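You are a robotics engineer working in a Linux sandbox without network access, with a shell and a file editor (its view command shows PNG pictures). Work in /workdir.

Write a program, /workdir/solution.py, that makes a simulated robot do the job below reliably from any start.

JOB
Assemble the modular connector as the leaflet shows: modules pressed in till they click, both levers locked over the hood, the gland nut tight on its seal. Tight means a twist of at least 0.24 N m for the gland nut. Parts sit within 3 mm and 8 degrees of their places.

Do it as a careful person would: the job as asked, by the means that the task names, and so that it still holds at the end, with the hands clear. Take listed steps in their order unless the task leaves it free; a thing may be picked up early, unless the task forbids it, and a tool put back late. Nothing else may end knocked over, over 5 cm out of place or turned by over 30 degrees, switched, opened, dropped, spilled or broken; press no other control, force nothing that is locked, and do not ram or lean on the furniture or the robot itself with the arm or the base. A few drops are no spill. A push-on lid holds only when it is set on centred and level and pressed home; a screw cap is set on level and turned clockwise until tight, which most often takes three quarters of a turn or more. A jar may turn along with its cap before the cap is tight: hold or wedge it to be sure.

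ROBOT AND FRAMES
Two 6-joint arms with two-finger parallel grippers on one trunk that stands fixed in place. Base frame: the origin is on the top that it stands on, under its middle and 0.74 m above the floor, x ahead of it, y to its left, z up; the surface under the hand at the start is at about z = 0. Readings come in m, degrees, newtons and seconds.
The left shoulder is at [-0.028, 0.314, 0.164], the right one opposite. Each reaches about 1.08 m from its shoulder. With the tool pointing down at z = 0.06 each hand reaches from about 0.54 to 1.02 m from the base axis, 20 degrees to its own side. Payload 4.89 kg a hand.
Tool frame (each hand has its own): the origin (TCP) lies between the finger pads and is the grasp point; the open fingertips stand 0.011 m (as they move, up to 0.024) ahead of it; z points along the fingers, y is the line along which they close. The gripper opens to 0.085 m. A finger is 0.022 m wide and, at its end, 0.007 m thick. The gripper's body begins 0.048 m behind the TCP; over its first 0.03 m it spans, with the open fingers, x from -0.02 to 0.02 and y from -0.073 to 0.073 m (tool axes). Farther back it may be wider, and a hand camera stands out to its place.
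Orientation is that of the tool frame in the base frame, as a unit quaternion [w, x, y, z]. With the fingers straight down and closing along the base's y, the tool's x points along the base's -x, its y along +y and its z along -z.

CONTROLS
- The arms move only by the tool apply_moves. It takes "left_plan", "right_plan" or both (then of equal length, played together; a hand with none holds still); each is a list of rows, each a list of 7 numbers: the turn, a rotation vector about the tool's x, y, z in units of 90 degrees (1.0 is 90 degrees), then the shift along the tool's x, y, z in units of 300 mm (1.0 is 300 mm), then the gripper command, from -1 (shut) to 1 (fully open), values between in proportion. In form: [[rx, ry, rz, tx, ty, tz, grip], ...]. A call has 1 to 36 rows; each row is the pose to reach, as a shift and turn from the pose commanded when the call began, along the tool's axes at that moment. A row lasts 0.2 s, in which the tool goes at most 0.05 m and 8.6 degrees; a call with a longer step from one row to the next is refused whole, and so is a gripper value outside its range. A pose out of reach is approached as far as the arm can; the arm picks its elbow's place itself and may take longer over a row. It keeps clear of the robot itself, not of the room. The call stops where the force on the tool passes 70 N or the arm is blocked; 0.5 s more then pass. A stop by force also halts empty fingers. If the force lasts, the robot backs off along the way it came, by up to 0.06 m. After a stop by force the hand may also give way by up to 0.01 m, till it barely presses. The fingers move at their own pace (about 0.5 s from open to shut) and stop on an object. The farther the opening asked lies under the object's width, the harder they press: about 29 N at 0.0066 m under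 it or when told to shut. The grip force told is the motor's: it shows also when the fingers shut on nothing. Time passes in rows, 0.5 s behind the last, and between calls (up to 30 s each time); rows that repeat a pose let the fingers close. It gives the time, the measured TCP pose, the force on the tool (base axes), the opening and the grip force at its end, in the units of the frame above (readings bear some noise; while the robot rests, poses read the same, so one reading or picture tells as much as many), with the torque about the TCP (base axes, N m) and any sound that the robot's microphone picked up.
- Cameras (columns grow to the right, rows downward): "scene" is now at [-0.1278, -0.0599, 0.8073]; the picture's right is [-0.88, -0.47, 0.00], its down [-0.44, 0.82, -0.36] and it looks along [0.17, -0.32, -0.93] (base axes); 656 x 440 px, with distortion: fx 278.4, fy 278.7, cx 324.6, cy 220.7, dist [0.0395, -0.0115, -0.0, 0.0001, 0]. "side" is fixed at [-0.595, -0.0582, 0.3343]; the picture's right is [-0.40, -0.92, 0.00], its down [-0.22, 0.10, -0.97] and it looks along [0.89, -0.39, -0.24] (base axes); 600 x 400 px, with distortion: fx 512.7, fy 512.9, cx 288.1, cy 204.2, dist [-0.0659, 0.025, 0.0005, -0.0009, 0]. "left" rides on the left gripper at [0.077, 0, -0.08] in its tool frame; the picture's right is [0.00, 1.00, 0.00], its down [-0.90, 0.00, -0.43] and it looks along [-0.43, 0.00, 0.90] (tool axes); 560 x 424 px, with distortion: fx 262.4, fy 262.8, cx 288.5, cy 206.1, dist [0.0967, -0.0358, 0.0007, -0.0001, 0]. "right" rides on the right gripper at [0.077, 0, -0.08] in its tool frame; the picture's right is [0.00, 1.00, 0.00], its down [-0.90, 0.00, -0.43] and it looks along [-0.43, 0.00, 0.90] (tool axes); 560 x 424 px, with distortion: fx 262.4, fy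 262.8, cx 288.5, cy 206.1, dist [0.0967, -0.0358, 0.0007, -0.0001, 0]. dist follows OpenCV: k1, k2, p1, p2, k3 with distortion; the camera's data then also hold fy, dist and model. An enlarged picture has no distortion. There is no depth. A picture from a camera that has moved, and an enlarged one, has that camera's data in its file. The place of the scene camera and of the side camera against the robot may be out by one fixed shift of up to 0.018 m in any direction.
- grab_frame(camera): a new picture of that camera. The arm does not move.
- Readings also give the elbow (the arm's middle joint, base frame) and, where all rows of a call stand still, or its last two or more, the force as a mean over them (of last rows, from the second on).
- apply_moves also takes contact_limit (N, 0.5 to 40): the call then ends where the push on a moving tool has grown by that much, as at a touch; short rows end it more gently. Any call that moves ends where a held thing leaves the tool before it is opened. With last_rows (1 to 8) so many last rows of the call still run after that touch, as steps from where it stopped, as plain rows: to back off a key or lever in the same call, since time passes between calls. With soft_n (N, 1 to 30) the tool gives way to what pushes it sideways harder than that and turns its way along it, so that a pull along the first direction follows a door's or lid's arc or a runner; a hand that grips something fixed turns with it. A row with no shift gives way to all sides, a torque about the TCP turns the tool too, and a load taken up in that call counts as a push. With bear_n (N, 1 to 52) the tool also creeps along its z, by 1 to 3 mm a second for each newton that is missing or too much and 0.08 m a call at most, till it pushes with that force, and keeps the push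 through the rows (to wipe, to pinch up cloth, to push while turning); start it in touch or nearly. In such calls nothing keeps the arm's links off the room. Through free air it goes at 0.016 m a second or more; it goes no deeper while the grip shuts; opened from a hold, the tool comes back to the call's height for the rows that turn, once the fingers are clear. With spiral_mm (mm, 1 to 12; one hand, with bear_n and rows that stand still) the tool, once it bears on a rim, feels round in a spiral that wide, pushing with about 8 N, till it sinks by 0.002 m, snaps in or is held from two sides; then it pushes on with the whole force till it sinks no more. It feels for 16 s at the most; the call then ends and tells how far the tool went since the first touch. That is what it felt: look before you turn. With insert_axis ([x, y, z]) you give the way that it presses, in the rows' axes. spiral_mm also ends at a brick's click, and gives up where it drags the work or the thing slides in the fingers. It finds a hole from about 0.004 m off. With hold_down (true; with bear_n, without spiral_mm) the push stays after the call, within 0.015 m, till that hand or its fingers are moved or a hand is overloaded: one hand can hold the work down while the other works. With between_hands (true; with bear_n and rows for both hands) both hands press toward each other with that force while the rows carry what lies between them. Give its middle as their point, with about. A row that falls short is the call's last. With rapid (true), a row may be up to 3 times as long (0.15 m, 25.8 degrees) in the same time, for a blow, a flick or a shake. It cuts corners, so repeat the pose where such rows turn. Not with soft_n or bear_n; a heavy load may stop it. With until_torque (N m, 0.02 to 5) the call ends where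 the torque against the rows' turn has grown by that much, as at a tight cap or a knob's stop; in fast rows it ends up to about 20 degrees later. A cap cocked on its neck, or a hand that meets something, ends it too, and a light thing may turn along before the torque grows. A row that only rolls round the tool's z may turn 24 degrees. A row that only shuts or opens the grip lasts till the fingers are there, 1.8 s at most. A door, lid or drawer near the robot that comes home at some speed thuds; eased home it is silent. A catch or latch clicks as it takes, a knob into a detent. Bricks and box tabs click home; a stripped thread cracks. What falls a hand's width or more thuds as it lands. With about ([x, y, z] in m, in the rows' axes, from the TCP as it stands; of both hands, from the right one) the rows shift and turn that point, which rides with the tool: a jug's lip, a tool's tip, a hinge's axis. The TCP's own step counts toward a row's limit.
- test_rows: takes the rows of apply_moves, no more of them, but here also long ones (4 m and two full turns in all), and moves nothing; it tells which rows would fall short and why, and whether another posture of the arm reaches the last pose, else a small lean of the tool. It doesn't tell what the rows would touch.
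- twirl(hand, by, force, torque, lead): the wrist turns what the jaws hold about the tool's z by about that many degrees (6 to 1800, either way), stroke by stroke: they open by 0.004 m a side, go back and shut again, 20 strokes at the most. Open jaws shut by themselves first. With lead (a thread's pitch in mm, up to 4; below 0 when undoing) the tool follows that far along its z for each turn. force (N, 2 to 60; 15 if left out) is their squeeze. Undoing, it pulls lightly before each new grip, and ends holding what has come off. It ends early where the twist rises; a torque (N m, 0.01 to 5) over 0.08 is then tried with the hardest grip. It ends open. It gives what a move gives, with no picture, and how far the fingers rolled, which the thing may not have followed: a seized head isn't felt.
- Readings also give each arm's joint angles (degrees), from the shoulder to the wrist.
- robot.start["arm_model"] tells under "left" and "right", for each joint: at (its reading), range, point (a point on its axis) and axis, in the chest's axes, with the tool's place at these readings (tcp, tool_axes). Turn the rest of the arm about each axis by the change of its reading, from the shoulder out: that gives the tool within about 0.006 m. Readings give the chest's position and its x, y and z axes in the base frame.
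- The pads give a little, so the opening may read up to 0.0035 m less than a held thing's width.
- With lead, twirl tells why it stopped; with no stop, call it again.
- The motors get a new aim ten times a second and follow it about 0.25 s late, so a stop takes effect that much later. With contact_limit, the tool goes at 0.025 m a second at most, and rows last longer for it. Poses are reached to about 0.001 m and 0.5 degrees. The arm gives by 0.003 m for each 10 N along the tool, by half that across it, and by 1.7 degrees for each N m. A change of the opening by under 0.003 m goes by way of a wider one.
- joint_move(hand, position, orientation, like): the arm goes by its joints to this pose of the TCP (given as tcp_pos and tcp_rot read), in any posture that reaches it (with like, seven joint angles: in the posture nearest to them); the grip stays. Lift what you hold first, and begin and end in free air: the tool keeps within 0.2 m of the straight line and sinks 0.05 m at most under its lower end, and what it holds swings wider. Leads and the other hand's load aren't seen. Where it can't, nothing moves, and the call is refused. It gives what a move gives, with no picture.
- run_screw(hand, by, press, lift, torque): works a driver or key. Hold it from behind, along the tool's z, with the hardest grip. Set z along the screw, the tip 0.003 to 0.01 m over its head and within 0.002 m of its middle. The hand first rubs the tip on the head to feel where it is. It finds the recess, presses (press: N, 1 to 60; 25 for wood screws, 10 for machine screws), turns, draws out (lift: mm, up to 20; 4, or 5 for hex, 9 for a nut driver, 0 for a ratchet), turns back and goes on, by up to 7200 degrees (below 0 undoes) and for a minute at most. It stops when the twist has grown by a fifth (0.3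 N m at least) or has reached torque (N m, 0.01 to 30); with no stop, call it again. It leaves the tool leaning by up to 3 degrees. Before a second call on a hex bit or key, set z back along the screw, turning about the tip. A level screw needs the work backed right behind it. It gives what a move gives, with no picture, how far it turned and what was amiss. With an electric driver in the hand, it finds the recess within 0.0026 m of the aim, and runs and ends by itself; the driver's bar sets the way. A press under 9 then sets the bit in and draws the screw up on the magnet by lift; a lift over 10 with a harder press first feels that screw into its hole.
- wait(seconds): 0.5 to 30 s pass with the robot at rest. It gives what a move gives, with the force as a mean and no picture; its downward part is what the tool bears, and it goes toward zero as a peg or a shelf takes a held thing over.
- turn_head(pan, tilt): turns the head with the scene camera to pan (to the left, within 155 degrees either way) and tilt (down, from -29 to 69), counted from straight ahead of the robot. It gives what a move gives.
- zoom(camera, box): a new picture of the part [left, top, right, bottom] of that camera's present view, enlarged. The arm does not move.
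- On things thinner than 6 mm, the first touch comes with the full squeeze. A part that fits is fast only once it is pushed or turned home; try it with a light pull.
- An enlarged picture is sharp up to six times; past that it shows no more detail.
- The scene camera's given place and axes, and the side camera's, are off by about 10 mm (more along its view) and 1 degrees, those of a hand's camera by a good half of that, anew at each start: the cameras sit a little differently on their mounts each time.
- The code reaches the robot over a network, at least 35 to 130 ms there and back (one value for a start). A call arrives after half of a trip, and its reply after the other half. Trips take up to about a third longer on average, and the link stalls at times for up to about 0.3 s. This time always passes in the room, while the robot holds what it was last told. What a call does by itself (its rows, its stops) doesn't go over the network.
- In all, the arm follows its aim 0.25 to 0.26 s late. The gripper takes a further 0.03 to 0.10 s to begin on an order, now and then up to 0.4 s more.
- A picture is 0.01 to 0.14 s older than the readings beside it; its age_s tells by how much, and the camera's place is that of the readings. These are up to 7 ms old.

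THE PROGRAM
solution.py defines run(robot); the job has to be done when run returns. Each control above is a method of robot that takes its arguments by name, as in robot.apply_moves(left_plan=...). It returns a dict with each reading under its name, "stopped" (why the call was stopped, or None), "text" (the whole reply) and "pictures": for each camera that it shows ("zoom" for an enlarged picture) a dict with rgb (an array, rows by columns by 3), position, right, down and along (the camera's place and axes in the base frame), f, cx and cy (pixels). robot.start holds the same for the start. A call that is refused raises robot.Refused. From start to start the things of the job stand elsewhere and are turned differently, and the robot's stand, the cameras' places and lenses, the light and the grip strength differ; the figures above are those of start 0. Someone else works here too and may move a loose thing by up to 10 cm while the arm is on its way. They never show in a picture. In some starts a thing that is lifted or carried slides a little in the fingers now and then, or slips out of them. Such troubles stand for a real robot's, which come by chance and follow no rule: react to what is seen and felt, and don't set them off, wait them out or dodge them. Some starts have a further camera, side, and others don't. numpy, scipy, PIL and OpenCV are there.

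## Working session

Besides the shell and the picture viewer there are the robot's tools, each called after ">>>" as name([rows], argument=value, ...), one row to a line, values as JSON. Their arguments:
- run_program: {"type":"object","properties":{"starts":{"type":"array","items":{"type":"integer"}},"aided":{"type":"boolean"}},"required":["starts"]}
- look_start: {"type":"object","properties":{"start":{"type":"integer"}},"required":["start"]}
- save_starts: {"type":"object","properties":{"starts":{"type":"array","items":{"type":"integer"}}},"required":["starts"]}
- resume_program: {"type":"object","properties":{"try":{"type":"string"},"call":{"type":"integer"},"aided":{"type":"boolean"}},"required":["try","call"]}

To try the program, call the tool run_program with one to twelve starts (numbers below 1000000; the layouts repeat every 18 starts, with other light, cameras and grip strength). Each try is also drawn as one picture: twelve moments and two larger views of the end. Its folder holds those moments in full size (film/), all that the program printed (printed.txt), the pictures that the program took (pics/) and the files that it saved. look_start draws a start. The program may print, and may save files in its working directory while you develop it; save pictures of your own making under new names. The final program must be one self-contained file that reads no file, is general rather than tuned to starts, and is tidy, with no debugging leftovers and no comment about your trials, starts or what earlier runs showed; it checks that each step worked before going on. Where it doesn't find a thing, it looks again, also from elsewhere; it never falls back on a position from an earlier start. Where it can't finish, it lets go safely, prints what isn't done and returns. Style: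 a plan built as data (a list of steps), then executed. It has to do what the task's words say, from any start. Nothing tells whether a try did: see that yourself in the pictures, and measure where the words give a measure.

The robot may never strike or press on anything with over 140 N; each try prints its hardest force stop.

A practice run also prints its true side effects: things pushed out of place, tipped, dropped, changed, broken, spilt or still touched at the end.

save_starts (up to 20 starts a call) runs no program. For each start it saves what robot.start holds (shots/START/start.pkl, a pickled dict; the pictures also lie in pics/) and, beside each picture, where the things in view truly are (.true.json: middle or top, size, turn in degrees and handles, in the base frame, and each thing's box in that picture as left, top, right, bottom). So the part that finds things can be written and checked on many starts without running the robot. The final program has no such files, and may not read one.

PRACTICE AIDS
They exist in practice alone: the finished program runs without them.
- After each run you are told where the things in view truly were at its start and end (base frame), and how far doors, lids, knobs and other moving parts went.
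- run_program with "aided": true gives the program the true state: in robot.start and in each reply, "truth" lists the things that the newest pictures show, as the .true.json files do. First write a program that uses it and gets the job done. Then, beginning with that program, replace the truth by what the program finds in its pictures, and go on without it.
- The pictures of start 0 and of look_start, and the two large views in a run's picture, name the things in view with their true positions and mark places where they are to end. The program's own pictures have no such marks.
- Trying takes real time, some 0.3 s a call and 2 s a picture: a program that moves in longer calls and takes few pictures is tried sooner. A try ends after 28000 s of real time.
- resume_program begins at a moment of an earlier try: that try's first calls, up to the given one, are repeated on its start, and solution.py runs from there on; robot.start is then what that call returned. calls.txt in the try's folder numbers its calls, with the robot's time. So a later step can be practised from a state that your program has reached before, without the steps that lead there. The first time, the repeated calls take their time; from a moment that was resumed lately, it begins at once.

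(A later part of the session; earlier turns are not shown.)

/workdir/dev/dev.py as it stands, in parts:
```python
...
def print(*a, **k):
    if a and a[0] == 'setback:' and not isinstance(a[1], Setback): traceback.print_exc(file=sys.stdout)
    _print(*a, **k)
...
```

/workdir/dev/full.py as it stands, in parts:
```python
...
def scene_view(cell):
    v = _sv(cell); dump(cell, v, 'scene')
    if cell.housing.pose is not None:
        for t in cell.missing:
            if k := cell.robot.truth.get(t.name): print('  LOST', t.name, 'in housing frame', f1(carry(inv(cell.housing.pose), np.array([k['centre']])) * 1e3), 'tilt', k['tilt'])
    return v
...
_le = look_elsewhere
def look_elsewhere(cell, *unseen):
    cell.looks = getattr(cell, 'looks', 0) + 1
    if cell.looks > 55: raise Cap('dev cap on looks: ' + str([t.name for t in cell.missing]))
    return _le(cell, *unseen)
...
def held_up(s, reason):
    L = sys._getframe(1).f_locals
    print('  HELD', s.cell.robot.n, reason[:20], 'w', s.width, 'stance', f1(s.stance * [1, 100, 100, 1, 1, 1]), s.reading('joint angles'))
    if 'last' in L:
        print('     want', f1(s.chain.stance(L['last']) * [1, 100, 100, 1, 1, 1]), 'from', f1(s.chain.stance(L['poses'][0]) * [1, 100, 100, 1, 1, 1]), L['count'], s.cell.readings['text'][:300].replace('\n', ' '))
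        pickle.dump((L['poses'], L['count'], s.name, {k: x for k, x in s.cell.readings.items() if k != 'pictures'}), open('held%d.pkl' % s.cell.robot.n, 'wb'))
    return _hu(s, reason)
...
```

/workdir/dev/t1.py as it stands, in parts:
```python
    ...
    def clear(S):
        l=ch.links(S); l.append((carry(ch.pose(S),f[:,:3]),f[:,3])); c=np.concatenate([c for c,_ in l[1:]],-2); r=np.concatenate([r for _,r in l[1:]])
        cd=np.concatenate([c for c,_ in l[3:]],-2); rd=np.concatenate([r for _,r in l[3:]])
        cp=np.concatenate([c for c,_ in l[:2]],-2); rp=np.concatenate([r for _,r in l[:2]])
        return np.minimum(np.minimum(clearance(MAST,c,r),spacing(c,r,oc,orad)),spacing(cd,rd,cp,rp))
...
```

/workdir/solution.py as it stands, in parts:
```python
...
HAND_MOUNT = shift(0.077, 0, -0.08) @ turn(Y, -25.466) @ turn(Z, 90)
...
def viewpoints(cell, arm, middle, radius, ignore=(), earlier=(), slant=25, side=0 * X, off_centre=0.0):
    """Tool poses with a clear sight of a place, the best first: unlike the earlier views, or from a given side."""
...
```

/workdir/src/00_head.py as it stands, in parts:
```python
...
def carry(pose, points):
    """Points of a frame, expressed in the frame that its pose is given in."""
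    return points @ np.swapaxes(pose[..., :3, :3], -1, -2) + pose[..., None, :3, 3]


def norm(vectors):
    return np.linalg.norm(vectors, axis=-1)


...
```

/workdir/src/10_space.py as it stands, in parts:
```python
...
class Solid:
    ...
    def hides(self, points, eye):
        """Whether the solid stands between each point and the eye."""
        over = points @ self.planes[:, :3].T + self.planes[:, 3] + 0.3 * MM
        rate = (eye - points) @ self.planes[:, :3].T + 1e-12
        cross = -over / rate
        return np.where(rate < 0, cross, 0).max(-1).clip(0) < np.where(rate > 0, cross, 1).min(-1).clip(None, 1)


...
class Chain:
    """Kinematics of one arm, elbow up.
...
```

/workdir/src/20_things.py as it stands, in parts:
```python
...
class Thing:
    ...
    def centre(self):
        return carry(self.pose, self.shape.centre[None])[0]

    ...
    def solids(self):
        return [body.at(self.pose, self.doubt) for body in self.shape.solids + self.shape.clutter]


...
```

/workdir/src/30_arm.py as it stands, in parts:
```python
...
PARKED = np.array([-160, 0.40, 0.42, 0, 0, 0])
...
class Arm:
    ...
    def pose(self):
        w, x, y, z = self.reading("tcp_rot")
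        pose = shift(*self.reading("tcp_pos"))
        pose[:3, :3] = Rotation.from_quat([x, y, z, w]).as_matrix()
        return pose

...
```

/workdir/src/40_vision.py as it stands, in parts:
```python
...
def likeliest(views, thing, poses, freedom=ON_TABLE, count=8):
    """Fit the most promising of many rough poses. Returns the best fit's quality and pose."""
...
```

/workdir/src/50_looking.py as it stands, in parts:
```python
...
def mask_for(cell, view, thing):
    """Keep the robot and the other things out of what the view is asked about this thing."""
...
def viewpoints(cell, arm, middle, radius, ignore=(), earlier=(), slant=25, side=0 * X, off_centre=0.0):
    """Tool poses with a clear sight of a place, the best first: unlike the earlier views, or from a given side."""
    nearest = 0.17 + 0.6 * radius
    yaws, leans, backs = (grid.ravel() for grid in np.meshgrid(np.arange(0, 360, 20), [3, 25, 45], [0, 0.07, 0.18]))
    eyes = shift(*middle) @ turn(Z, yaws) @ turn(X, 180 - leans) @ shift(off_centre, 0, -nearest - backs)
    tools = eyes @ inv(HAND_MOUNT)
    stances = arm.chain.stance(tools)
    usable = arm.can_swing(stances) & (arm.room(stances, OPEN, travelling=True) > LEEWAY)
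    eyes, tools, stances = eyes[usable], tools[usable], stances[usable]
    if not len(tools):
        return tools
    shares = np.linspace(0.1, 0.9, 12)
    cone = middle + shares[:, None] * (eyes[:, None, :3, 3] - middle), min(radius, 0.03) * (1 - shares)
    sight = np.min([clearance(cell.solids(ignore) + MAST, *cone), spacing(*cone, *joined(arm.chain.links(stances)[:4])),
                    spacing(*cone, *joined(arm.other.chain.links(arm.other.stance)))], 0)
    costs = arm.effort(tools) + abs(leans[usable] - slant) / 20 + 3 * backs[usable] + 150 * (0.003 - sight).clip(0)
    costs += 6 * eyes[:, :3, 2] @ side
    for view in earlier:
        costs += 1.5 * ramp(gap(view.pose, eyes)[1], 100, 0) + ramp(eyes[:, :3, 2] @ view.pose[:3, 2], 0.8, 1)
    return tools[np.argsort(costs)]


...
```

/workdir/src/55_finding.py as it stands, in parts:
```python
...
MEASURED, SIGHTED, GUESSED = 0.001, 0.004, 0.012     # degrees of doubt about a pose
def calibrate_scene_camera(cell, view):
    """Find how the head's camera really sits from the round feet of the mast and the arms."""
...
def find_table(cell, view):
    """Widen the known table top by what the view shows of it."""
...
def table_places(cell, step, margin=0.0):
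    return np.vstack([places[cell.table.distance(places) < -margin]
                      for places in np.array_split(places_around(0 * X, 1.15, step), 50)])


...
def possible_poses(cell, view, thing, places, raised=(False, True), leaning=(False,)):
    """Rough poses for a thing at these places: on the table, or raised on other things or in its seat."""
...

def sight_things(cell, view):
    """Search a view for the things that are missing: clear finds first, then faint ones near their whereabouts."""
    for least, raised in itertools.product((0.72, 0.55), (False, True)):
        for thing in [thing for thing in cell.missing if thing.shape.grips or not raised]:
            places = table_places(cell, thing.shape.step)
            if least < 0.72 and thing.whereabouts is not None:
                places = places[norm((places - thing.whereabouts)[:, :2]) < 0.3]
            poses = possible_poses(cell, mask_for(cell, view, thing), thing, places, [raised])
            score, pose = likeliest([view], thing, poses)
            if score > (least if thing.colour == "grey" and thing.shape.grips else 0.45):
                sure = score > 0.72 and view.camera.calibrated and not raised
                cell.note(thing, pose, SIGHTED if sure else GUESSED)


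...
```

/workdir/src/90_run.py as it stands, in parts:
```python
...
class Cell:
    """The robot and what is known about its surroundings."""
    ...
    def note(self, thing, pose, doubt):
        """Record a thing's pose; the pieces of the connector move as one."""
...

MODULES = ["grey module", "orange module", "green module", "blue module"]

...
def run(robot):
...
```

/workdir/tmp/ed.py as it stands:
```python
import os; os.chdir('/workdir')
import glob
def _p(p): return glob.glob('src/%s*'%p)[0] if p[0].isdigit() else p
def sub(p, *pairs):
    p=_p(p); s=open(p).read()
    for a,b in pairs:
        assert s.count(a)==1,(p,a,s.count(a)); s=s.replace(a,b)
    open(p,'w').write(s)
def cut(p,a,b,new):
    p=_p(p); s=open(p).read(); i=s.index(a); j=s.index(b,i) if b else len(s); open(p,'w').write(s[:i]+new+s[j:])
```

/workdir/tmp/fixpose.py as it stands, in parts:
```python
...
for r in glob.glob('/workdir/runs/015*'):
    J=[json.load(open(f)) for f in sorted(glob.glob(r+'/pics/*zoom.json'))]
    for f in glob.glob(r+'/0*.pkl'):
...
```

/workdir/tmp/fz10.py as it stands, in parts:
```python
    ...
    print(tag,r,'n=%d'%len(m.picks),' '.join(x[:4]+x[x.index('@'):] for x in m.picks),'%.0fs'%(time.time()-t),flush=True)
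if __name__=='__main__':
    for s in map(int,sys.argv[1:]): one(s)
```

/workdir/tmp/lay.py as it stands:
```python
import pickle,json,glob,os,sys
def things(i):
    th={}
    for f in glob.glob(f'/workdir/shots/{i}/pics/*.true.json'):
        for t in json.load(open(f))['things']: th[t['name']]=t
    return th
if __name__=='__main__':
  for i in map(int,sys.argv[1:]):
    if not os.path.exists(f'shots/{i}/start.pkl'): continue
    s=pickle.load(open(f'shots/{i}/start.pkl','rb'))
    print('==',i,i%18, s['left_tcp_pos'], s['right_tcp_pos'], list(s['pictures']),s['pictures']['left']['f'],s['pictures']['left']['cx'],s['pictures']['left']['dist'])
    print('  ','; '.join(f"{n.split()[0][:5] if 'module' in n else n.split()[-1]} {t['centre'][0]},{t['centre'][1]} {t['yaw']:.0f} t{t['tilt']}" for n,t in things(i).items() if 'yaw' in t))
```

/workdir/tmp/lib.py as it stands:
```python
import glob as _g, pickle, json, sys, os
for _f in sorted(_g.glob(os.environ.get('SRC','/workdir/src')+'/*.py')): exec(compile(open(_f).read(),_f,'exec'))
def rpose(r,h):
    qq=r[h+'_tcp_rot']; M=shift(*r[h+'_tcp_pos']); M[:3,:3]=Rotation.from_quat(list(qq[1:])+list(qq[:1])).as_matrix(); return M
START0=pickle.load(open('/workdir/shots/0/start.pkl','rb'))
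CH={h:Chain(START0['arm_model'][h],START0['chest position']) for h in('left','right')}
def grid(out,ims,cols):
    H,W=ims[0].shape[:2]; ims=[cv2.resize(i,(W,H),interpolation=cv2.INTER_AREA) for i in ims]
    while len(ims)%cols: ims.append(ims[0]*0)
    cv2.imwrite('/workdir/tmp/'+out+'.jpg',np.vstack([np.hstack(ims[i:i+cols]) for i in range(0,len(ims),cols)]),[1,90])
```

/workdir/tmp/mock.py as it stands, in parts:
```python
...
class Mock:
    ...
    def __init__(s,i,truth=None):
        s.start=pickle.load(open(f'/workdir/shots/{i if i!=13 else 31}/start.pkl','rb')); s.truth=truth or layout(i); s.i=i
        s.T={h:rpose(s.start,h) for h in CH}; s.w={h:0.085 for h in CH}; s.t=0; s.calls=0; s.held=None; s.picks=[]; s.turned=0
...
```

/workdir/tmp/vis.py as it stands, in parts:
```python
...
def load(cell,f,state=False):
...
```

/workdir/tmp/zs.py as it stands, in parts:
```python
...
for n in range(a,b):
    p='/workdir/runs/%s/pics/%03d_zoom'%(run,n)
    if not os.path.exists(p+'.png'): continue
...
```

View /workdir/tmp/a.jpg

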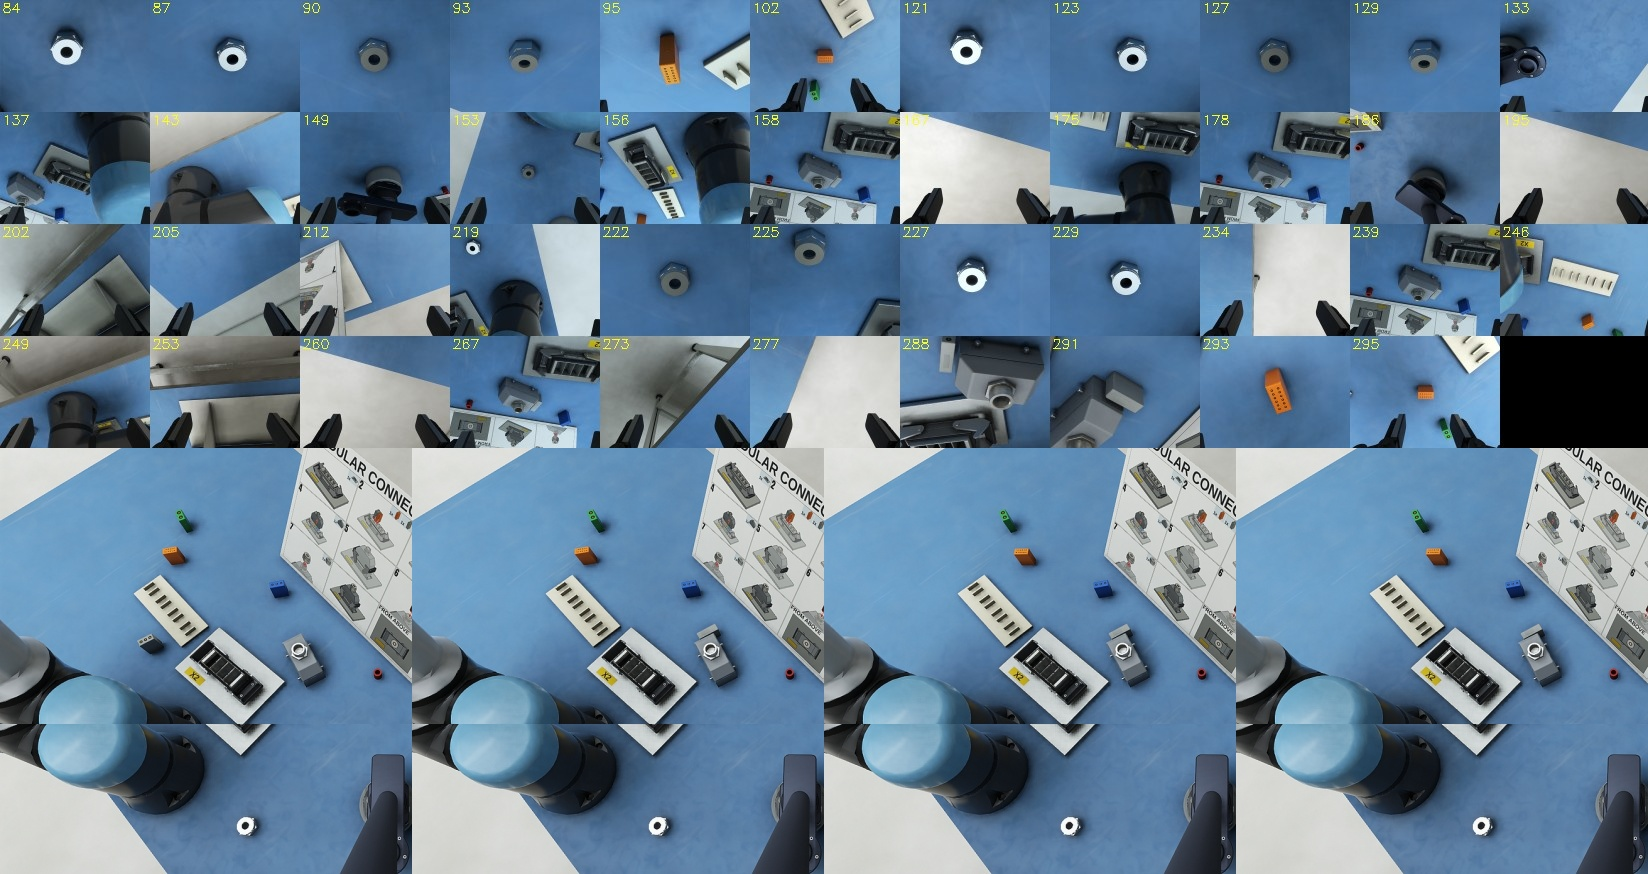

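```bash
cd /workdir/tmp; cat > rp.py <<'E'
import lib,glob,time
from lib import *
def pic(p):
    j=json.load(open(p)); j['rgb']=cv2.imread(p[:-4]+'png')[:,:,::-1].copy(); return j
class Replay:
    def __init__(s,run):
        R='/workdir/runs/%s/pics/'%run; i=int(run.split('start')[1])%18
        s.start=pickle.load(open(f'/workdir/shots/{i if i!=13 else 31}/start.pkl','rb'))
        s.start['pictures']={k:pic(R+'000_%s.json'%k) for k in ('scene','left','right')}
        for h in CH:
            T=Chain(s.start['arm_model'][h],s.start['chest position']).pose(PARKED); q=Rotation.from_matrix(T[:3,:3]).as_quat(); s.start.update({h+'_tcp_pos':T[:3,3].tolist(),h+'_tcp_rot':[q[3],*q[:3]]})
        s.S=[p for p in sorted(glob.glob(R+'*zoom.json'),key=lambda p:int(p.split('/')[-1].split('_')[0])) if json.load(open(p))['position'][2]>0.75]
    def turn_head(s,**k): return {}
    def zoom(s,**k): return {'pictures':{'zoom':pic(s.S.pop(0))}}
LOG=[]; _l=lib.likeliest
def spy(views,thing,*a,**k):
    r=_l(views,thing,*a,**k)
    if thing.name in('grey module','nut') and r[1] is not None: LOG.append('%s %.2f %s'%(thing.name[:3],r[0],(carry(r[1],thing.shape.centre[None])[0]*1e3).round().astype(int).tolist()))
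    return r
lib.likeliest=spy
def replay(run,most=99):
    r=Replay(run); c=Cell(r)
    while len(r.S)>=4 and most:
        most-=1; v=scene_view(c)
        if not c.camera.calibrated: calibrate_scene_camera(c,v)
        for t in c.things.values(): t.pose=None
        find_table(c,v); LOG.clear(); sight_things(c,v); yield c
if __name__=='__main__':
    for c in replay(sys.argv[1],int(sys.argv[2])): print('; '.join(LOG),[t.name for t in c.missing],flush=True)
E
timeout 500 python3 rp.py 038_start406 6
```

```text
gre 0.80 [257, 473, 21]; nut 0.85 [-35, 249, 11] []
gre 0.72 [-35, 249, 21]; nut 0.61 [296, 174, 15]; nut 0.45 [202, 174, 71]; nut 0.47 [-39, 230, 15]; nut 0.61 [-38, 235, 53] []
gre 0.72 [-35, 249, 21]; nut 0.86 [-35, 249, 11]; gre 0.63 [256, 176, 71]; gre 0.63 [256, 176, 71] []
gre 0.70 [-35, 250, 21]; nut 0.85 [-35, 249, 11]; gre 0.63 [256, 176, 71]; gre 0.62 [256, 176, 71] []
gre 0.69 [-36, 250, 21]; nut 0.87 [-35, 249, 11]; gre 0.62 [256, 176, 71]; gre 0.58 [249, 176, 77] []
gre 0.69 [-36, 249, 21]; nut 0.84 [-35, 249, 11]; gre 0.61 [256, 176, 71]; gre 0.63 [256, 176, 71] []
```

```bash
cd /workdir; cp -r src tmp/src_bak6; cd tmp; cat > e1.py <<'E'
from ed import *
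cut('55','def sight_things','def look_elsewhere','''def best_sighting(cell, view, thing, raised, nearby):
    """The quality and pose of the thing's best fit in a view, and the thing."""
    places = table_places(cell, thing.shape.step)
    if nearby and thing.whereabouts is not None:
        places = places[norm((places - thing.whereabouts)[:, :2]) < 0.3]
    return *likeliest([view], thing, possible_poses(cell, mask_for(cell, view, thing), thing, places, [raised])), thing


def sight_things(cell, view):
    """Search a view for the things that are missing: clear finds first, then faint ones near their whereabouts.

    Of things alike in colour and size, the one that fits best is settled first.
    """
    for least, raised in itertools.product((0.72, 0.55), (False, True)):
        sought = [thing for thing in cell.missing if thing.shape.grips or not raised]
        while sought:
            finds = [best_sighting(cell, view, thing, raised, nearby=least < 0.72) for thing in sought
                     if thing.colour == sought[0].colour and abs(thing.shape.radius - sought[0].shape.radius) < 0.01]
            score, pose, thing = max(finds, key=lambda found: found[0])
            sought.remove(thing)
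            if score > (least if thing.colour == "grey" and thing.shape.grips else 0.45):
                sure = score > 0.72 and view.camera.calibrated and not raised
                cell.note(thing, pose, SIGHTED if sure else GUESSED)


''')
sub('50',("""    costs += 6 * eyes[:, :3, 2] @ side
""","""    costs += 10 * np.any([body.hides(eyes[:, :3, 3], middle) for body in cell.solids(ignore)], 0)
    costs += 6 * eyes[:, :3, 2] @ side
"""))
E
python3 e1.py; awk 'length>120' ../src/*.py; cat > rp2.py <<'E'
from rp import *
import lay
for run in sys.argv[1:]:
    for c in replay(run,1):
        print(run[-3:],' '.join('%s%s'%(n[:2],'-' if t.pose is None else (t.centre[:2]*100).round().astype(int).tolist()) for n,t in c.things.items()).replace(', ',','),flush=True)
E
export OMP_NUM_THREADS=1; timeout 200 python3 rp.py 038_start406 3
R=$(cd ../runs; ls -d 036* 037* | head -19 | while read r; do [ -d $r/pics ] && echo $r; done)
timeout 400 python3 rp2.py $R > new.txt 2>&1 & SRC=/workdir/tmp/src_bak6 timeout 400 python3 rp2.py $R > old.txt 2>&1; wait; wc -l new.txt old.txt; diff new.txt old.txt | cut -c1-200 | head
```

```text
gre 0.80 [257, 473, 21]; nut 0.85 [-35, 249, 11]; gre 0.80 [257, 473, 21] []
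gre 0.72 [-35, 249, 21]; nut 0.85 [-35, 249, 11]; gre 0.40 [285, 188, 15]; gre 0.63 [256, 176, 71]; gre 0.65 [290, 191, 7] []
gre 0.72 [-35, 249, 21]; nut 0.86 [-35, 249, 11]; gre 0.76 [289, 190, 15] []
  19 new.txt
  19 old.txt
  38 total
```

```bash
cd /workdir/tmp; cat > rp3.py <<'E'
from rp import *
for c in replay('038_start406',3): pass
p=c.things['grey module']
for a in c.arms:
    for sign in (1,-1):
        T=viewpoints(c,a,p.centre,p.shape.radius+.03,ignore=[p],slant=45,side=sign*p.pose[:3,2])[:6]
        print(a.name,sign,np.any([b.hides((T@HAND_MOUNT)[:,:3,3],p.centre) for b in c.solids([p])],0).astype(int))
E
python3 rp3.py; cd /workdir; cat src/*.py > solution.py; python3 -m py_compile solution.py; cp solution.py tmp/clean_039.py
```

```text
left 1 [0 0 0 0 0 0]
left -1 [0 0 0 0 0 0]
right 1 [0 0 0 0 0 0]
right -1 [0 0 0 0 0 0]
```

>>> run_program(starts=[500,501,502,503,504,505,506,507,508,509])

```text
start 500: the program ran to its end; ended at 627 s after 286 calls; force stops 0; side effects: none; picture: runs/039_start500/film.png
truly, at the start (base frame, m): connector housing middle [0.195, 0.192, 0.024], turned -90.0 degrees; connector hood middle [0.163, -0.12, 0.037], turned 122.0 degrees; gland seal middle [0.078, 0.155, 0.011], turned -123.0 degrees; grey power module middle [0.229, 0.426, 0.021], turned 145.0 degrees; orange signal module middle [0.275, 0.515, 0.021], turned 108.0 degrees; green data module middle [0.291, 0.209, 0.021], turned -13.0 degrees; blue air module middle [0.093, 0.272, 0.021], turned -6.0 degrees; gland nut middle [0.01, 0.093, 0.011], turned 28.0 degrees; leaflet middle [0.469, 0.321, 0.133], turned -77.0 degrees; right locking lever middle [0.195, 0.133, 0.026], turned to 50.0 degrees (shut 0.0, open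 50.0); left locking lever middle [0.195, 0.252, 0.026], turned to 50.0 degrees (shut 0.0, open 50.0)
truly, at the end (base frame, m): connector housing middle [0.195, 0.192, 0.024], turned -90.0 degrees; connector hood middle [0.195, 0.193, 0.077], turned 90.0 degrees; gland seal middle [0.195, 0.193, 0.111], turned 38.0 degrees; grey power module middle [0.195, 0.219, 0.045], turned -90.0 degrees; orange signal module middle [0.195, 0.201, 0.045], turned 91.0 degrees; green data module middle [0.195, 0.183, 0.045], turned 90.0 degrees; blue air module middle [0.195, 0.165, 0.045], turned -90.0 degrees; gland nut middle [0.195, 0.193, 0.114], turned 2.0 degrees
truly, parts that move: right locking lever turns from 0 (shut) to 50 (open) degrees: 50 at the start, -0 to 50 on the way, 0 at the end; left locking lever turns from 0 (shut) to 50 (open) degrees: 50 at the start, -0 to 50 on the way, 0 at the end
done: all things found
done: room to work on the housing
done: grey module upright and within reach
done: orange module upright and within reach
done: green module upright and within reach
done: blue module upright and within reach
done: hood upright and within reach
done: seal upright and within reach
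done: nut upright and within reach
done: grey module clicked into its slot
done: orange module clicked into its slot
done: green module clicked into its slot
done: blue module clicked into its slot
done: hood on the housing
done: first lever locked
done: second lever locked
done: seal in the gland
done: gland nut tight
done: hands clear

start 501: the program ran to its end; ended at 765 s after 316 calls; force stops 0; side effects: none; picture: runs/039_start501/film.png
truly, at the start (base frame, m): connector housing middle [0.114, 0.188, 0.024], turned 94.0 degrees; connector hood middle [0.249, 0.31, 0.037], turned -7.0 degrees; gland seal middle [0.237, 0.219, 0.011], turned 78.0 degrees; grey power module middle [0.253, 0.145, 0.021], turned -83.0 degrees; orange signal module middle [0.19, -0.154, 0.021], turned -179.0 degrees; green data module middle [-0.014, 0.117, 0.021], turned 122.0 degrees; blue air module middle [0.283, 0.086, 0.007], turned -11.0 degrees; gland nut middle [-0.057, 0.214, 0.011], turned 55.0 degrees; module board middle [0.258, -0.025, 0.009], turned 85.0 degrees; left locking lever middle [0.119, 0.129, 0.026], turned to 50.0 degrees (shut 0.0, open 50.0); right locking lever middle [0.11, 0.248, 0.026], turned to 50.0 degrees (shut 0.0, open 50.0)
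truly, at the end (base frame, m): connector housing middle [0.114, 0.189, 0.024], turned 94.0 degrees; connector hood middle [0.114, 0.189, 0.077], turned 94.0 degrees; gland seal middle [0.114, 0.189, 0.111], turned -98.0 degrees; grey power module middle [0.116, 0.162, 0.045], turned -86.0 degrees; orange signal module middle [0.115, 0.18, 0.045], turned 94.0 degrees; green data module middle [0.114, 0.198, 0.045], turned 94.0 degrees; blue air module middle [0.112, 0.215, 0.045], turned 94.0 degrees; gland nut middle [0.114, 0.189, 0.114], turned 7.0 degrees
truly, parts that move: left locking lever turns from 0 (shut) to 50 (open) degrees: 50 at the start, -0 to 50 on the way, 0 at the end; right locking lever turns from 0 (shut) to 50 (open) degrees: 50 at the start, -0 to 50 on the way, 0 at the end
done: all things found
done: room to work on the housing
done: grey module upright and within reach
done: orange module upright and within reach
done: green module upright and within reach
done: blue module upright and within reach
done: hood upright and within reach
done: seal upright and within reach
done: nut upright and within reach
done: grey module clicked into its slot
done: orange module clicked into its slot
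done: green module clicked into its slot
setback: the blue module slipped out of the fingers
done: blue module clicked into its slot
done: hood on the housing
done: first lever locked
done: second lever locked
done: seal in the gland
setback: the nut slipped out of the fingers
done: gland nut tight
done: hands clear

start 502: the program ran to its end; ended at 952 s after 343 calls; force stops 0; side effects: none; picture: runs/039_start502/film.png
truly, at the start (base frame, m): connector housing middle [0.101, 0.204, 0.024], turned -133.0 degrees; connector hood middle [0.268, 0.195, 0.037], turned -125.0 degrees; gland seal middle [0.084, -0.007, 0.011], turned -5.0 degrees; orange signal module middle [0.334, 0.325, 0.021], turned 43.0 degrees; green data module middle [0.195, 0.296, 0.021], turned -144.0 degrees; blue air module middle [0.373, 0.38, 0.021], turned -125.0 degrees; gland nut middle [-0.024, 0.286, 0.011], turned 9.0 degrees; leaflet middle [0.364, 0.034, 0.133], turned -128.0 degrees; module board middle [0.276, 0.389, 0.009], turned -135.0 degrees
truly, at the end (base frame, m): connector housing middle [0.101, 0.204, 0.024], turned -133.0 degrees; connector hood middle [0.102, 0.204, 0.077], turned 47.0 degrees; gland seal middle [0.102, 0.204, 0.111], turned -70.0 degrees; orange signal module middle [0.108, 0.21, 0.045], turned -133.0 degrees; green data module middle [0.095, 0.197, 0.045], turned -133.0 degrees; blue air module middle [0.083, 0.184, 0.045], turned -133.0 degrees; gland nut middle [0.102, 0.204, 0.114], turned -161.0 degrees
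truly, parts that move: left locking lever turns from 0 (shut) to 50 (open) degrees: 50 at the start, -0 to 50 on the way, 0 at the end; right locking lever turns from 0 (shut) to 50 (open) degrees: 50 at the start, -0 to 50 on the way, 0 at the end
done: all things found
done: room to work on the housing
done: grey module upright and within reach
done: orange module upright and within reach
done: green module upright and within reach
done: blue module upright and within reach
done: hood upright and within reach
done: seal upright and within reach
done: nut upright and within reach
done: grey module clicked into its slot
done: orange module clicked into its slot
done: green module clicked into its slot
done: blue module clicked into its slot
done: hood on the housing
done: first lever locked
done: second lever locked
done: seal in the gland
done: gland nut tight
done: hands clear

start 503: the program ran to its end; ended at 664 s after 266 calls; force stops 0; side effects: none; picture: runs/039_start503/film.png
truly, at the start (base frame, m): connector housing middle [0.164, 0.055, 0.024], turned 97.0 degrees; connector hood middle [0.252, 0.278, 0.037], turned -86.0 degrees; gland seal middle [0.132, 0.291, 0.011], turned 40.0 degrees; grey power module middle [0.343, -0.103, 0.021], turned 72.0 degrees; orange signal module middle [0.316, -0.055, 0.021], turned 131.0 degrees; green data module middle [0.314, 0.151, 0.021], turned 115.0 degrees; blue air module middle [0.273, -0.209, 0.021], turned 88.0 degrees; gland nut middle [0.002, 0.144, 0.011], turned -73.0 degrees
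truly, at the end (base frame, m): connector housing middle [0.164, 0.055, 0.024], turned 97.0 degrees; connector hood middle [0.164, 0.055, 0.077], turned 97.0 degrees; gland seal middle [0.164, 0.055, 0.111], turned 35.0 degrees; grey power module middle [0.167, 0.028, 0.045], turned -83.0 degrees; orange signal module middle [0.165, 0.046, 0.045], turned -83.0 degrees; green data module middle [0.163, 0.064, 0.045], turned -83.0 degrees; blue air module middle [0.16, 0.082, 0.045], turned 97.0 degrees; gland nut middle [0.164, 0.055, 0.114], turned -167.0 degrees
truly, parts that move: right locking lever turns from 0 (shut) to 50 (open) degrees: 50 at the start, -0 to 50 on the way, 0 at the end; left locking lever turns from 0 (shut) to 50 (open) degrees: 50 at the start, -0 to 50 on the way, 0 at the end
done: all things found
done: room to work on the housing
done: grey module upright and within reach
done: orange module upright and within reach
done: green module upright and within reach
done: blue module upright and within reach
done: hood upright and within reach
done: seal upright and within reach
done: nut upright and within reach
done: grey module clicked into its slot
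done: orange module clicked into its slot
done: green module clicked into its slot
done: blue module clicked into its slot
done: hood on the housing
done: first lever locked
done: second lever locked
setback: the right arm was held up: the fingers did not close squarely on the seal
done: seal in the gland
done: gland nut tight
done: hands clear

start 504: the program ran to its end; ended at 774 s after 303 calls; force stops 0; side effects: none; picture: runs/039_start504/film.png
truly, at the start (base frame, m): connector housing middle [0.205, -0.29, 0.024], turned -45.0 degrees; connector hood middle [0.396, -0.389, 0.037], turned -142.0 degrees; gland seal middle [0.26, -0.583, 0.011], turned -137.0 degrees; grey power module middle [0.175, -0.149, 0.021], turned -45.0 degrees; orange signal module middle [0.159, -0.092, 0.021], turned 76.0 degrees; green data module middle [-0.02, -0.081, 0.021], turned -124.0 degrees; blue air module middle [0.028, -0.264, 0.024], turned -86.0 degrees; gland nut middle [0.301, -0.426, 0.011], turned -110.0 degrees; leaflet middle [0.426, -0.093, 0.133], turned -37.0 degrees; left locking lever middle [0.163, -0.248, 0.026], turned to 50.0 degrees (shut 0.0, open 50.0)
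truly, at the end (base frame, m): connector housing middle [0.205, -0.29, 0.024], turned -45.0 degrees; connector hood middle [0.205, -0.29, 0.077], turned -45.0 degrees; gland seal middle [0.205, -0.29, 0.111], turned 32.0 degrees; grey power module middle [0.186, -0.271, 0.045], turned 135.0 degrees; orange signal module middle [0.199, -0.283, 0.045], turned -45.0 degrees; green data module middle [0.212, -0.296, 0.045], turned 135.0 degrees; blue air module middle [0.224, -0.309, 0.045], turned 135.0 degrees; gland nut middle [0.205, -0.29, 0.114], turned 46.0 degrees
truly, parts that move: left locking lever turns from 0 (shut) to 50 (open) degrees: 50 at the start, -0 to 50 on the way, 0 at the end; right locking lever turns from 0 (shut) to 50 (open) degrees: 50 at the start, -0 to 50 on the way, 0 at the end
done: all things found
done: room to work on the housing
done: grey module upright and within reach
done: orange module upright and within reach
done: green module upright and within reach
done: blue module upright and within reach
done: hood upright and within reach
done: seal upright and within reach
done: nut upright and within reach
done: grey module clicked into its slot
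done: orange module clicked into its slot
done: green module clicked into its slot
done: blue module clicked into its slot
done: hood on the housing
done: first lever locked
done: second lever locked
done: seal in the gland
done: gland nut tight
done: hands clear

start 505: the program ran to its end; ended at 730 s after 287 calls; force stops 0; side effects: none; picture: runs/039_start505/film.png
truly, at the start (base frame, m): connector housing middle [0.205, 0.29, 0.024], turned -135.0 degrees; connector hood middle [0.161, 0.088, 0.037], turned -158.0 degrees; gland seal middle [0.087, 0.154, 0.011], turned -37.0 degrees; grey power module middle [0.335, 0.358, 0.007], turned -15.0 degrees; orange signal module middle [0.337, 0.285, 0.021], turned 68.0 degrees; green data module middle [0.29, 0.376, 0.021], turned -119.0 degrees; blue air module middle [0.341, 0.509, 0.007], turned -101.0 degrees; gland nut middle [0.273, 0.208, 0.011], turned 63.0 degrees; leaflet middle [0.418, 0.061, 0.133], turned -130.0 degrees; module board middle [0.382, 0.447, 0.009], turned -164.0 degrees
truly, at the end (base frame, m): connector housing middle [0.205, 0.29, 0.024], turned -135.0 degrees; connector hood middle [0.205, 0.29, 0.077], turned -136.0 degrees; gland seal middle [0.205, 0.29, 0.111], turned 114.0 degrees; grey power module middle [0.224, 0.309, 0.045], turned 45.0 degrees; orange signal module middle [0.211, 0.296, 0.045], turned 45.0 degrees; green data module middle [0.199, 0.283, 0.045], turned 45.0 degrees; blue air module middle [0.186, 0.271, 0.045], turned -135.0 degrees; gland nut middle [0.205, 0.29, 0.114], turned -104.0 degrees
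truly, parts that move: left locking lever turns from 0 (shut) to 50 (open) degrees: 50 at the start, 0 to 50 on the way, 0 at the end; right locking lever turns from 0 (shut) to 50 (open) degrees: 50 at the start, -0 to 50 on the way, 0 at the end
done: all things found
done: room to work on the housing
done: grey module upright and within reach
done: orange module upright and within reach
done: green module upright and within reach
done: blue module upright and within reach
done: hood upright and within reach
done: seal upright and within reach
done: nut upright and within reach
done: grey module clicked into its slot
done: orange module clicked into its slot
done: green module clicked into its slot
done: blue module clicked into its slot
done: hood on the housing
done: first lever locked
done: second lever locked
done: seal in the gland
done: gland nut tight
done: hands clear

start 506: the program ran to its end; ended at 609 s after 265 calls; force stops 0; side effects: none; picture: runs/039_start506/film.png
truly, at the start (base frame, m): connector housing middle [0.162, 0.201, 0.024], turned -90.0 degrees; connector hood middle [0.255, 0.001, 0.037], turned -21.0 degrees; gland seal middle [0.044, 0.201, 0.011], turned 153.0 degrees; grey power module middle [0.273, 0.16, 0.021], turned -25.0 degrees; orange signal module middle [0.342, 0.386, 0.021], turned -58.0 degrees; green data module middle [0.272, 0.318, 0.021], turned -35.0 degrees; blue air module middle [0.27, 0.381, 0.021], turned -58.0 degrees; gland nut middle [0.08, 0.064, 0.011], turned 134.0 degrees; leaflet middle [0.501, 0.29, 0.133], turned -85.0 degrees; right locking lever middle [0.162, 0.141, 0.026], turned to 50.0 degrees (shut 0.0, open 50.0)
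truly, at the end (base frame, m): connector housing middle [0.162, 0.201, 0.024], turned -90.0 degrees; connector hood middle [0.162, 0.201, 0.077], turned -91.0 degrees; gland seal middle [0.162, 0.201, 0.111], turned -53.0 degrees; grey power module middle [0.162, 0.228, 0.045], turned 89.0 degrees; orange signal module middle [0.162, 0.21, 0.045], turned -91.0 degrees; green data module middle [0.162, 0.192, 0.045], turned -90.0 degrees; blue air module middle [0.162, 0.174, 0.045], turned -90.0 degrees; gland nut middle [0.162, 0.201, 0.114], turned 61.0 degrees
truly, parts that move: right locking lever turns from 0 (shut) to 50 (open) degrees: 50 at the start, -0 to 50 on the way, 0 at the end; left locking lever turns from 0 (shut) to 50 (open) degrees: 50 at the start, -0 to 50 on the way, 0 at the end
done: all things found
done: room to work on the housing
done: grey module upright and within reach
done: orange module upright and within reach
done: green module upright and within reach
done: blue module upright and within reach
done: hood upright and within reach
done: seal upright and within reach
done: nut upright and within reach
done: grey module clicked into its slot
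done: orange module clicked into its slot
done: green module clicked into its slot
done: blue module clicked into its slot
setback: the hood is no longer in its place
done: hood on the housing
done: first lever locked
done: second lever locked
done: seal in the gland
done: gland nut tight
done: hands clear

start 507: the program ran to its end; ended at 835 s after 319 calls; force stops 0; side effects: none; picture: runs/039_start507/film.png
truly, at the start (base frame, m): connector housing middle [0.204, 0.308, 0.024], turned -133.0 degrees; connector hood middle [0.059, 0.15, 0.037], turned -47.0 degrees; gland seal middle [0.018, 0.243, 0.011], turned -83.0 degrees; grey power module middle [0.541, 0.496, 0.021], turned 8.0 degrees; orange signal module middle [0.519, 0.371, 0.021], turned -78.0 degrees; green data module middle [0.246, 0.168, 0.021], turned 32.0 degrees; blue air module middle [0.345, 0.285, 0.021], turned -19.0 degrees; gland nut middle [0.188, 0.042, 0.011], turned -93.0 degrees; leaflet middle [0.433, 0.062, 0.133], turned -134.0 degrees; module board middle [0.346, 0.46, 0.009], turned -135.0 degrees; left locking lever middle [0.245, 0.351, 0.026], turned to 50.0 degrees (shut 0.0, open 50.0); right locking lever middle [0.164, 0.264, 0.026], turned to 50.0 degrees (shut 0.0, open 50.0)
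truly, at the end (base frame, m): connector housing middle [0.204, 0.308, 0.024], turned -133.0 degrees; connector hood middle [0.204, 0.308, 0.077], turned 46.0 degrees; gland seal middle [0.204, 0.308, 0.111], turned -171.0 degrees; grey power module middle [0.223, 0.328, 0.045], turned 47.0 degrees; orange signal module middle [0.21, 0.314, 0.045], turned 47.0 degrees; green data module middle [0.198, 0.301, 0.045], turned 47.0 degrees; blue air module middle [0.186, 0.288, 0.045], turned -133.0 degrees; gland nut middle [0.204, 0.308, 0.114], turned -131.0 degrees
truly, parts that move: left locking lever turns from 0 (shut) to 50 (open) degrees: 50 at the start, 0 to 50 on the way, 0 at the end; right locking lever turns from 0 (shut) to 50 (open) degrees: 50 at the start, -0 to 50 on the way, 0 at the end
done: all things found
done: room to work on the housing
done: grey module upright and within reach
done: orange module upright and within reach
done: green module upright and within reach
done: blue module upright and within reach
done: hood upright and within reach
done: seal upright and within reach
done: nut upright and within reach
done: grey module clicked into its slot
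done: orange module clicked into its slot
done: green module clicked into its slot
done: blue module clicked into its slot
done: hood on the housing
done: first lever locked
done: second lever locked
done: seal in the gland
done: gland nut tight
done: hands clear

start 508: the program ran to its end; ended at 893 s after 340 calls; force stops 0; side effects: none; picture: runs/039_start508/film.png
truly, at the start (base frame, m): connector housing middle [0.135, 0.238, 0.024], turned -134.0 degrees; connector hood middle [-0.073, 0.144, 0.037], turned 56.0 degrees; gland seal middle [0.086, 0.045, 0.011], turned 120.0 degrees; grey power module middle [0.217, 0.349, 0.021], turned -154.0 degrees; orange signal module middle [0.515, 0.418, 0.021], turned 127.0 degrees; green data module middle [0.288, 0.491, 0.021], turned -158.0 degrees; blue air module middle [0.281, 0.292, 0.021], turned -136.0 degrees; gland nut middle [0.21, 0.111, 0.011], turned 105.0 degrees; leaflet middle [0.466, 0.066, 0.133], turned -136.0 degrees; module board middle [0.311, 0.424, 0.009], turned -135.0 degrees; left locking lever middle [0.177, 0.281, 0.026], turned to 50.0 degrees (shut 0.0, open 50.0)
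truly, at the end (base frame, m): connector housing middle [0.135, 0.238, 0.024], turned -134.0 degrees; connector hood middle [0.136, 0.238, 0.077], turned 46.0 degrees; gland seal middle [0.136, 0.238, 0.111], turned -4.0 degrees; grey power module middle [0.154, 0.257, 0.045], turned 45.0 degrees; orange signal module middle [0.142, 0.244, 0.045], turned -134.0 degrees; green data module middle [0.129, 0.231, 0.045], turned 46.0 degrees; blue air module middle [0.117, 0.218, 0.045], turned 46.0 degrees; gland nut middle [0.136, 0.238, 0.114], turned -130.0 degrees
truly, parts that move: left locking lever turns from 0 (shut) to 50 (open) degrees: 50 at the start, -0 to 50 on the way, 0 at the end; right locking lever turns from 0 (shut) to 50 (open) degrees: 50 at the start, -0 to 50 on the way, 0 at the end
done: all things found
done: room to work on the housing
done: grey module upright and within reach
done: orange module upright and within reach
done: green module upright and within reach
done: blue module upright and within reach
setback: the hood is no longer in its place
done: hood upright and within reach
done: seal upright and within reach
done: nut upright and within reach
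done: grey module clicked into its slot
done: orange module clicked into its slot
done: green module clicked into its slot
done: blue module clicked into its slot
done: hood on the housing
done: first lever locked
done: second lever locked
done: seal in the gland
done: gland nut tight
done: hands clear

start 509: the program ran to its end; ended at 893 s after 351 calls; force stops 0; side effects: none; picture: runs/039_start509/film.png
truly, at the start (base frame, m): connector housing middle [0.215, 0.264, 0.024], turned -132.0 degrees; connector hood middle [0.116, 0.121, 0.037], turned 28.0 degrees; gland seal middle [0.211, 0.097, 0.011], turned -38.0 degrees; grey power module middle [0.537, 0.464, 0.021], turned 13.0 degrees; orange signal module middle [0.362, 0.594, 0.007], turned 0.0 degrees; green data module middle [0.338, 0.33, 0.021], turned -142.0 degrees; blue air module middle [0.485, 0.582, 0.021], turned 26.0 degrees; gland nut middle [0.039, 0.282, 0.011], turned -79.0 degrees; leaflet middle [0.473, 0.158, 0.133], turned -130.0 degrees; module board middle [0.313, 0.477, 0.009], turned -145.0 degrees; right locking lever middle [0.176, 0.219, 0.026], turned to 50.0 degrees (shut 0.0, open 50.0); left locking lever middle [0.255, 0.308, 0.026], turned to 50.0 degrees (shut 0.0, open 50.0)
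truly, at the end (base frame, m): connector housing middle [0.215, 0.264, 0.024], turned -132.0 degrees; connector hood middle [0.215, 0.264, 0.077], turned 48.0 degrees; gland seal middle [0.215, 0.264, 0.111], turned -33.0 degrees; grey power module middle [0.233, 0.284, 0.045], turned -132.0 degrees; orange signal module middle [0.221, 0.271, 0.045], turned -132.0 degrees; green data module middle [0.209, 0.257, 0.045], turned -132.0 degrees; blue air module middle [0.197, 0.244, 0.045], turned 48.0 degrees; gland nut middle [0.215, 0.264, 0.114], turned 171.0 degrees
truly, parts that move: right locking lever turns from 0 (shut) to 50 (open) degrees: 50 at the start, -0 to 50 on the way, 0 at the end; left locking lever turns from 0 (shut) to 50 (open) degrees: 50 at the start, -0 to 50 on the way, 0 at the end
done: all things found
done: room to work on the housing
done: grey module upright and within reach
setback: the blue module is no longer in its place
setback: the blue module is no longer in its place
done: orange module upright and within reach
done: green module upright and within reach
done: blue module upright and within reach
done: hood upright and within reach
done: seal upright and within reach
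done: nut upright and within reach
done: grey module clicked into its slot
done: orange module clicked into its slot
done: green module clicked into its slot
done: blue module clicked into its slot
done: hood on the housing
done: first lever locked
done: second lever locked
done: seal in the gland
done: gland nut tight
done: hands clear
```

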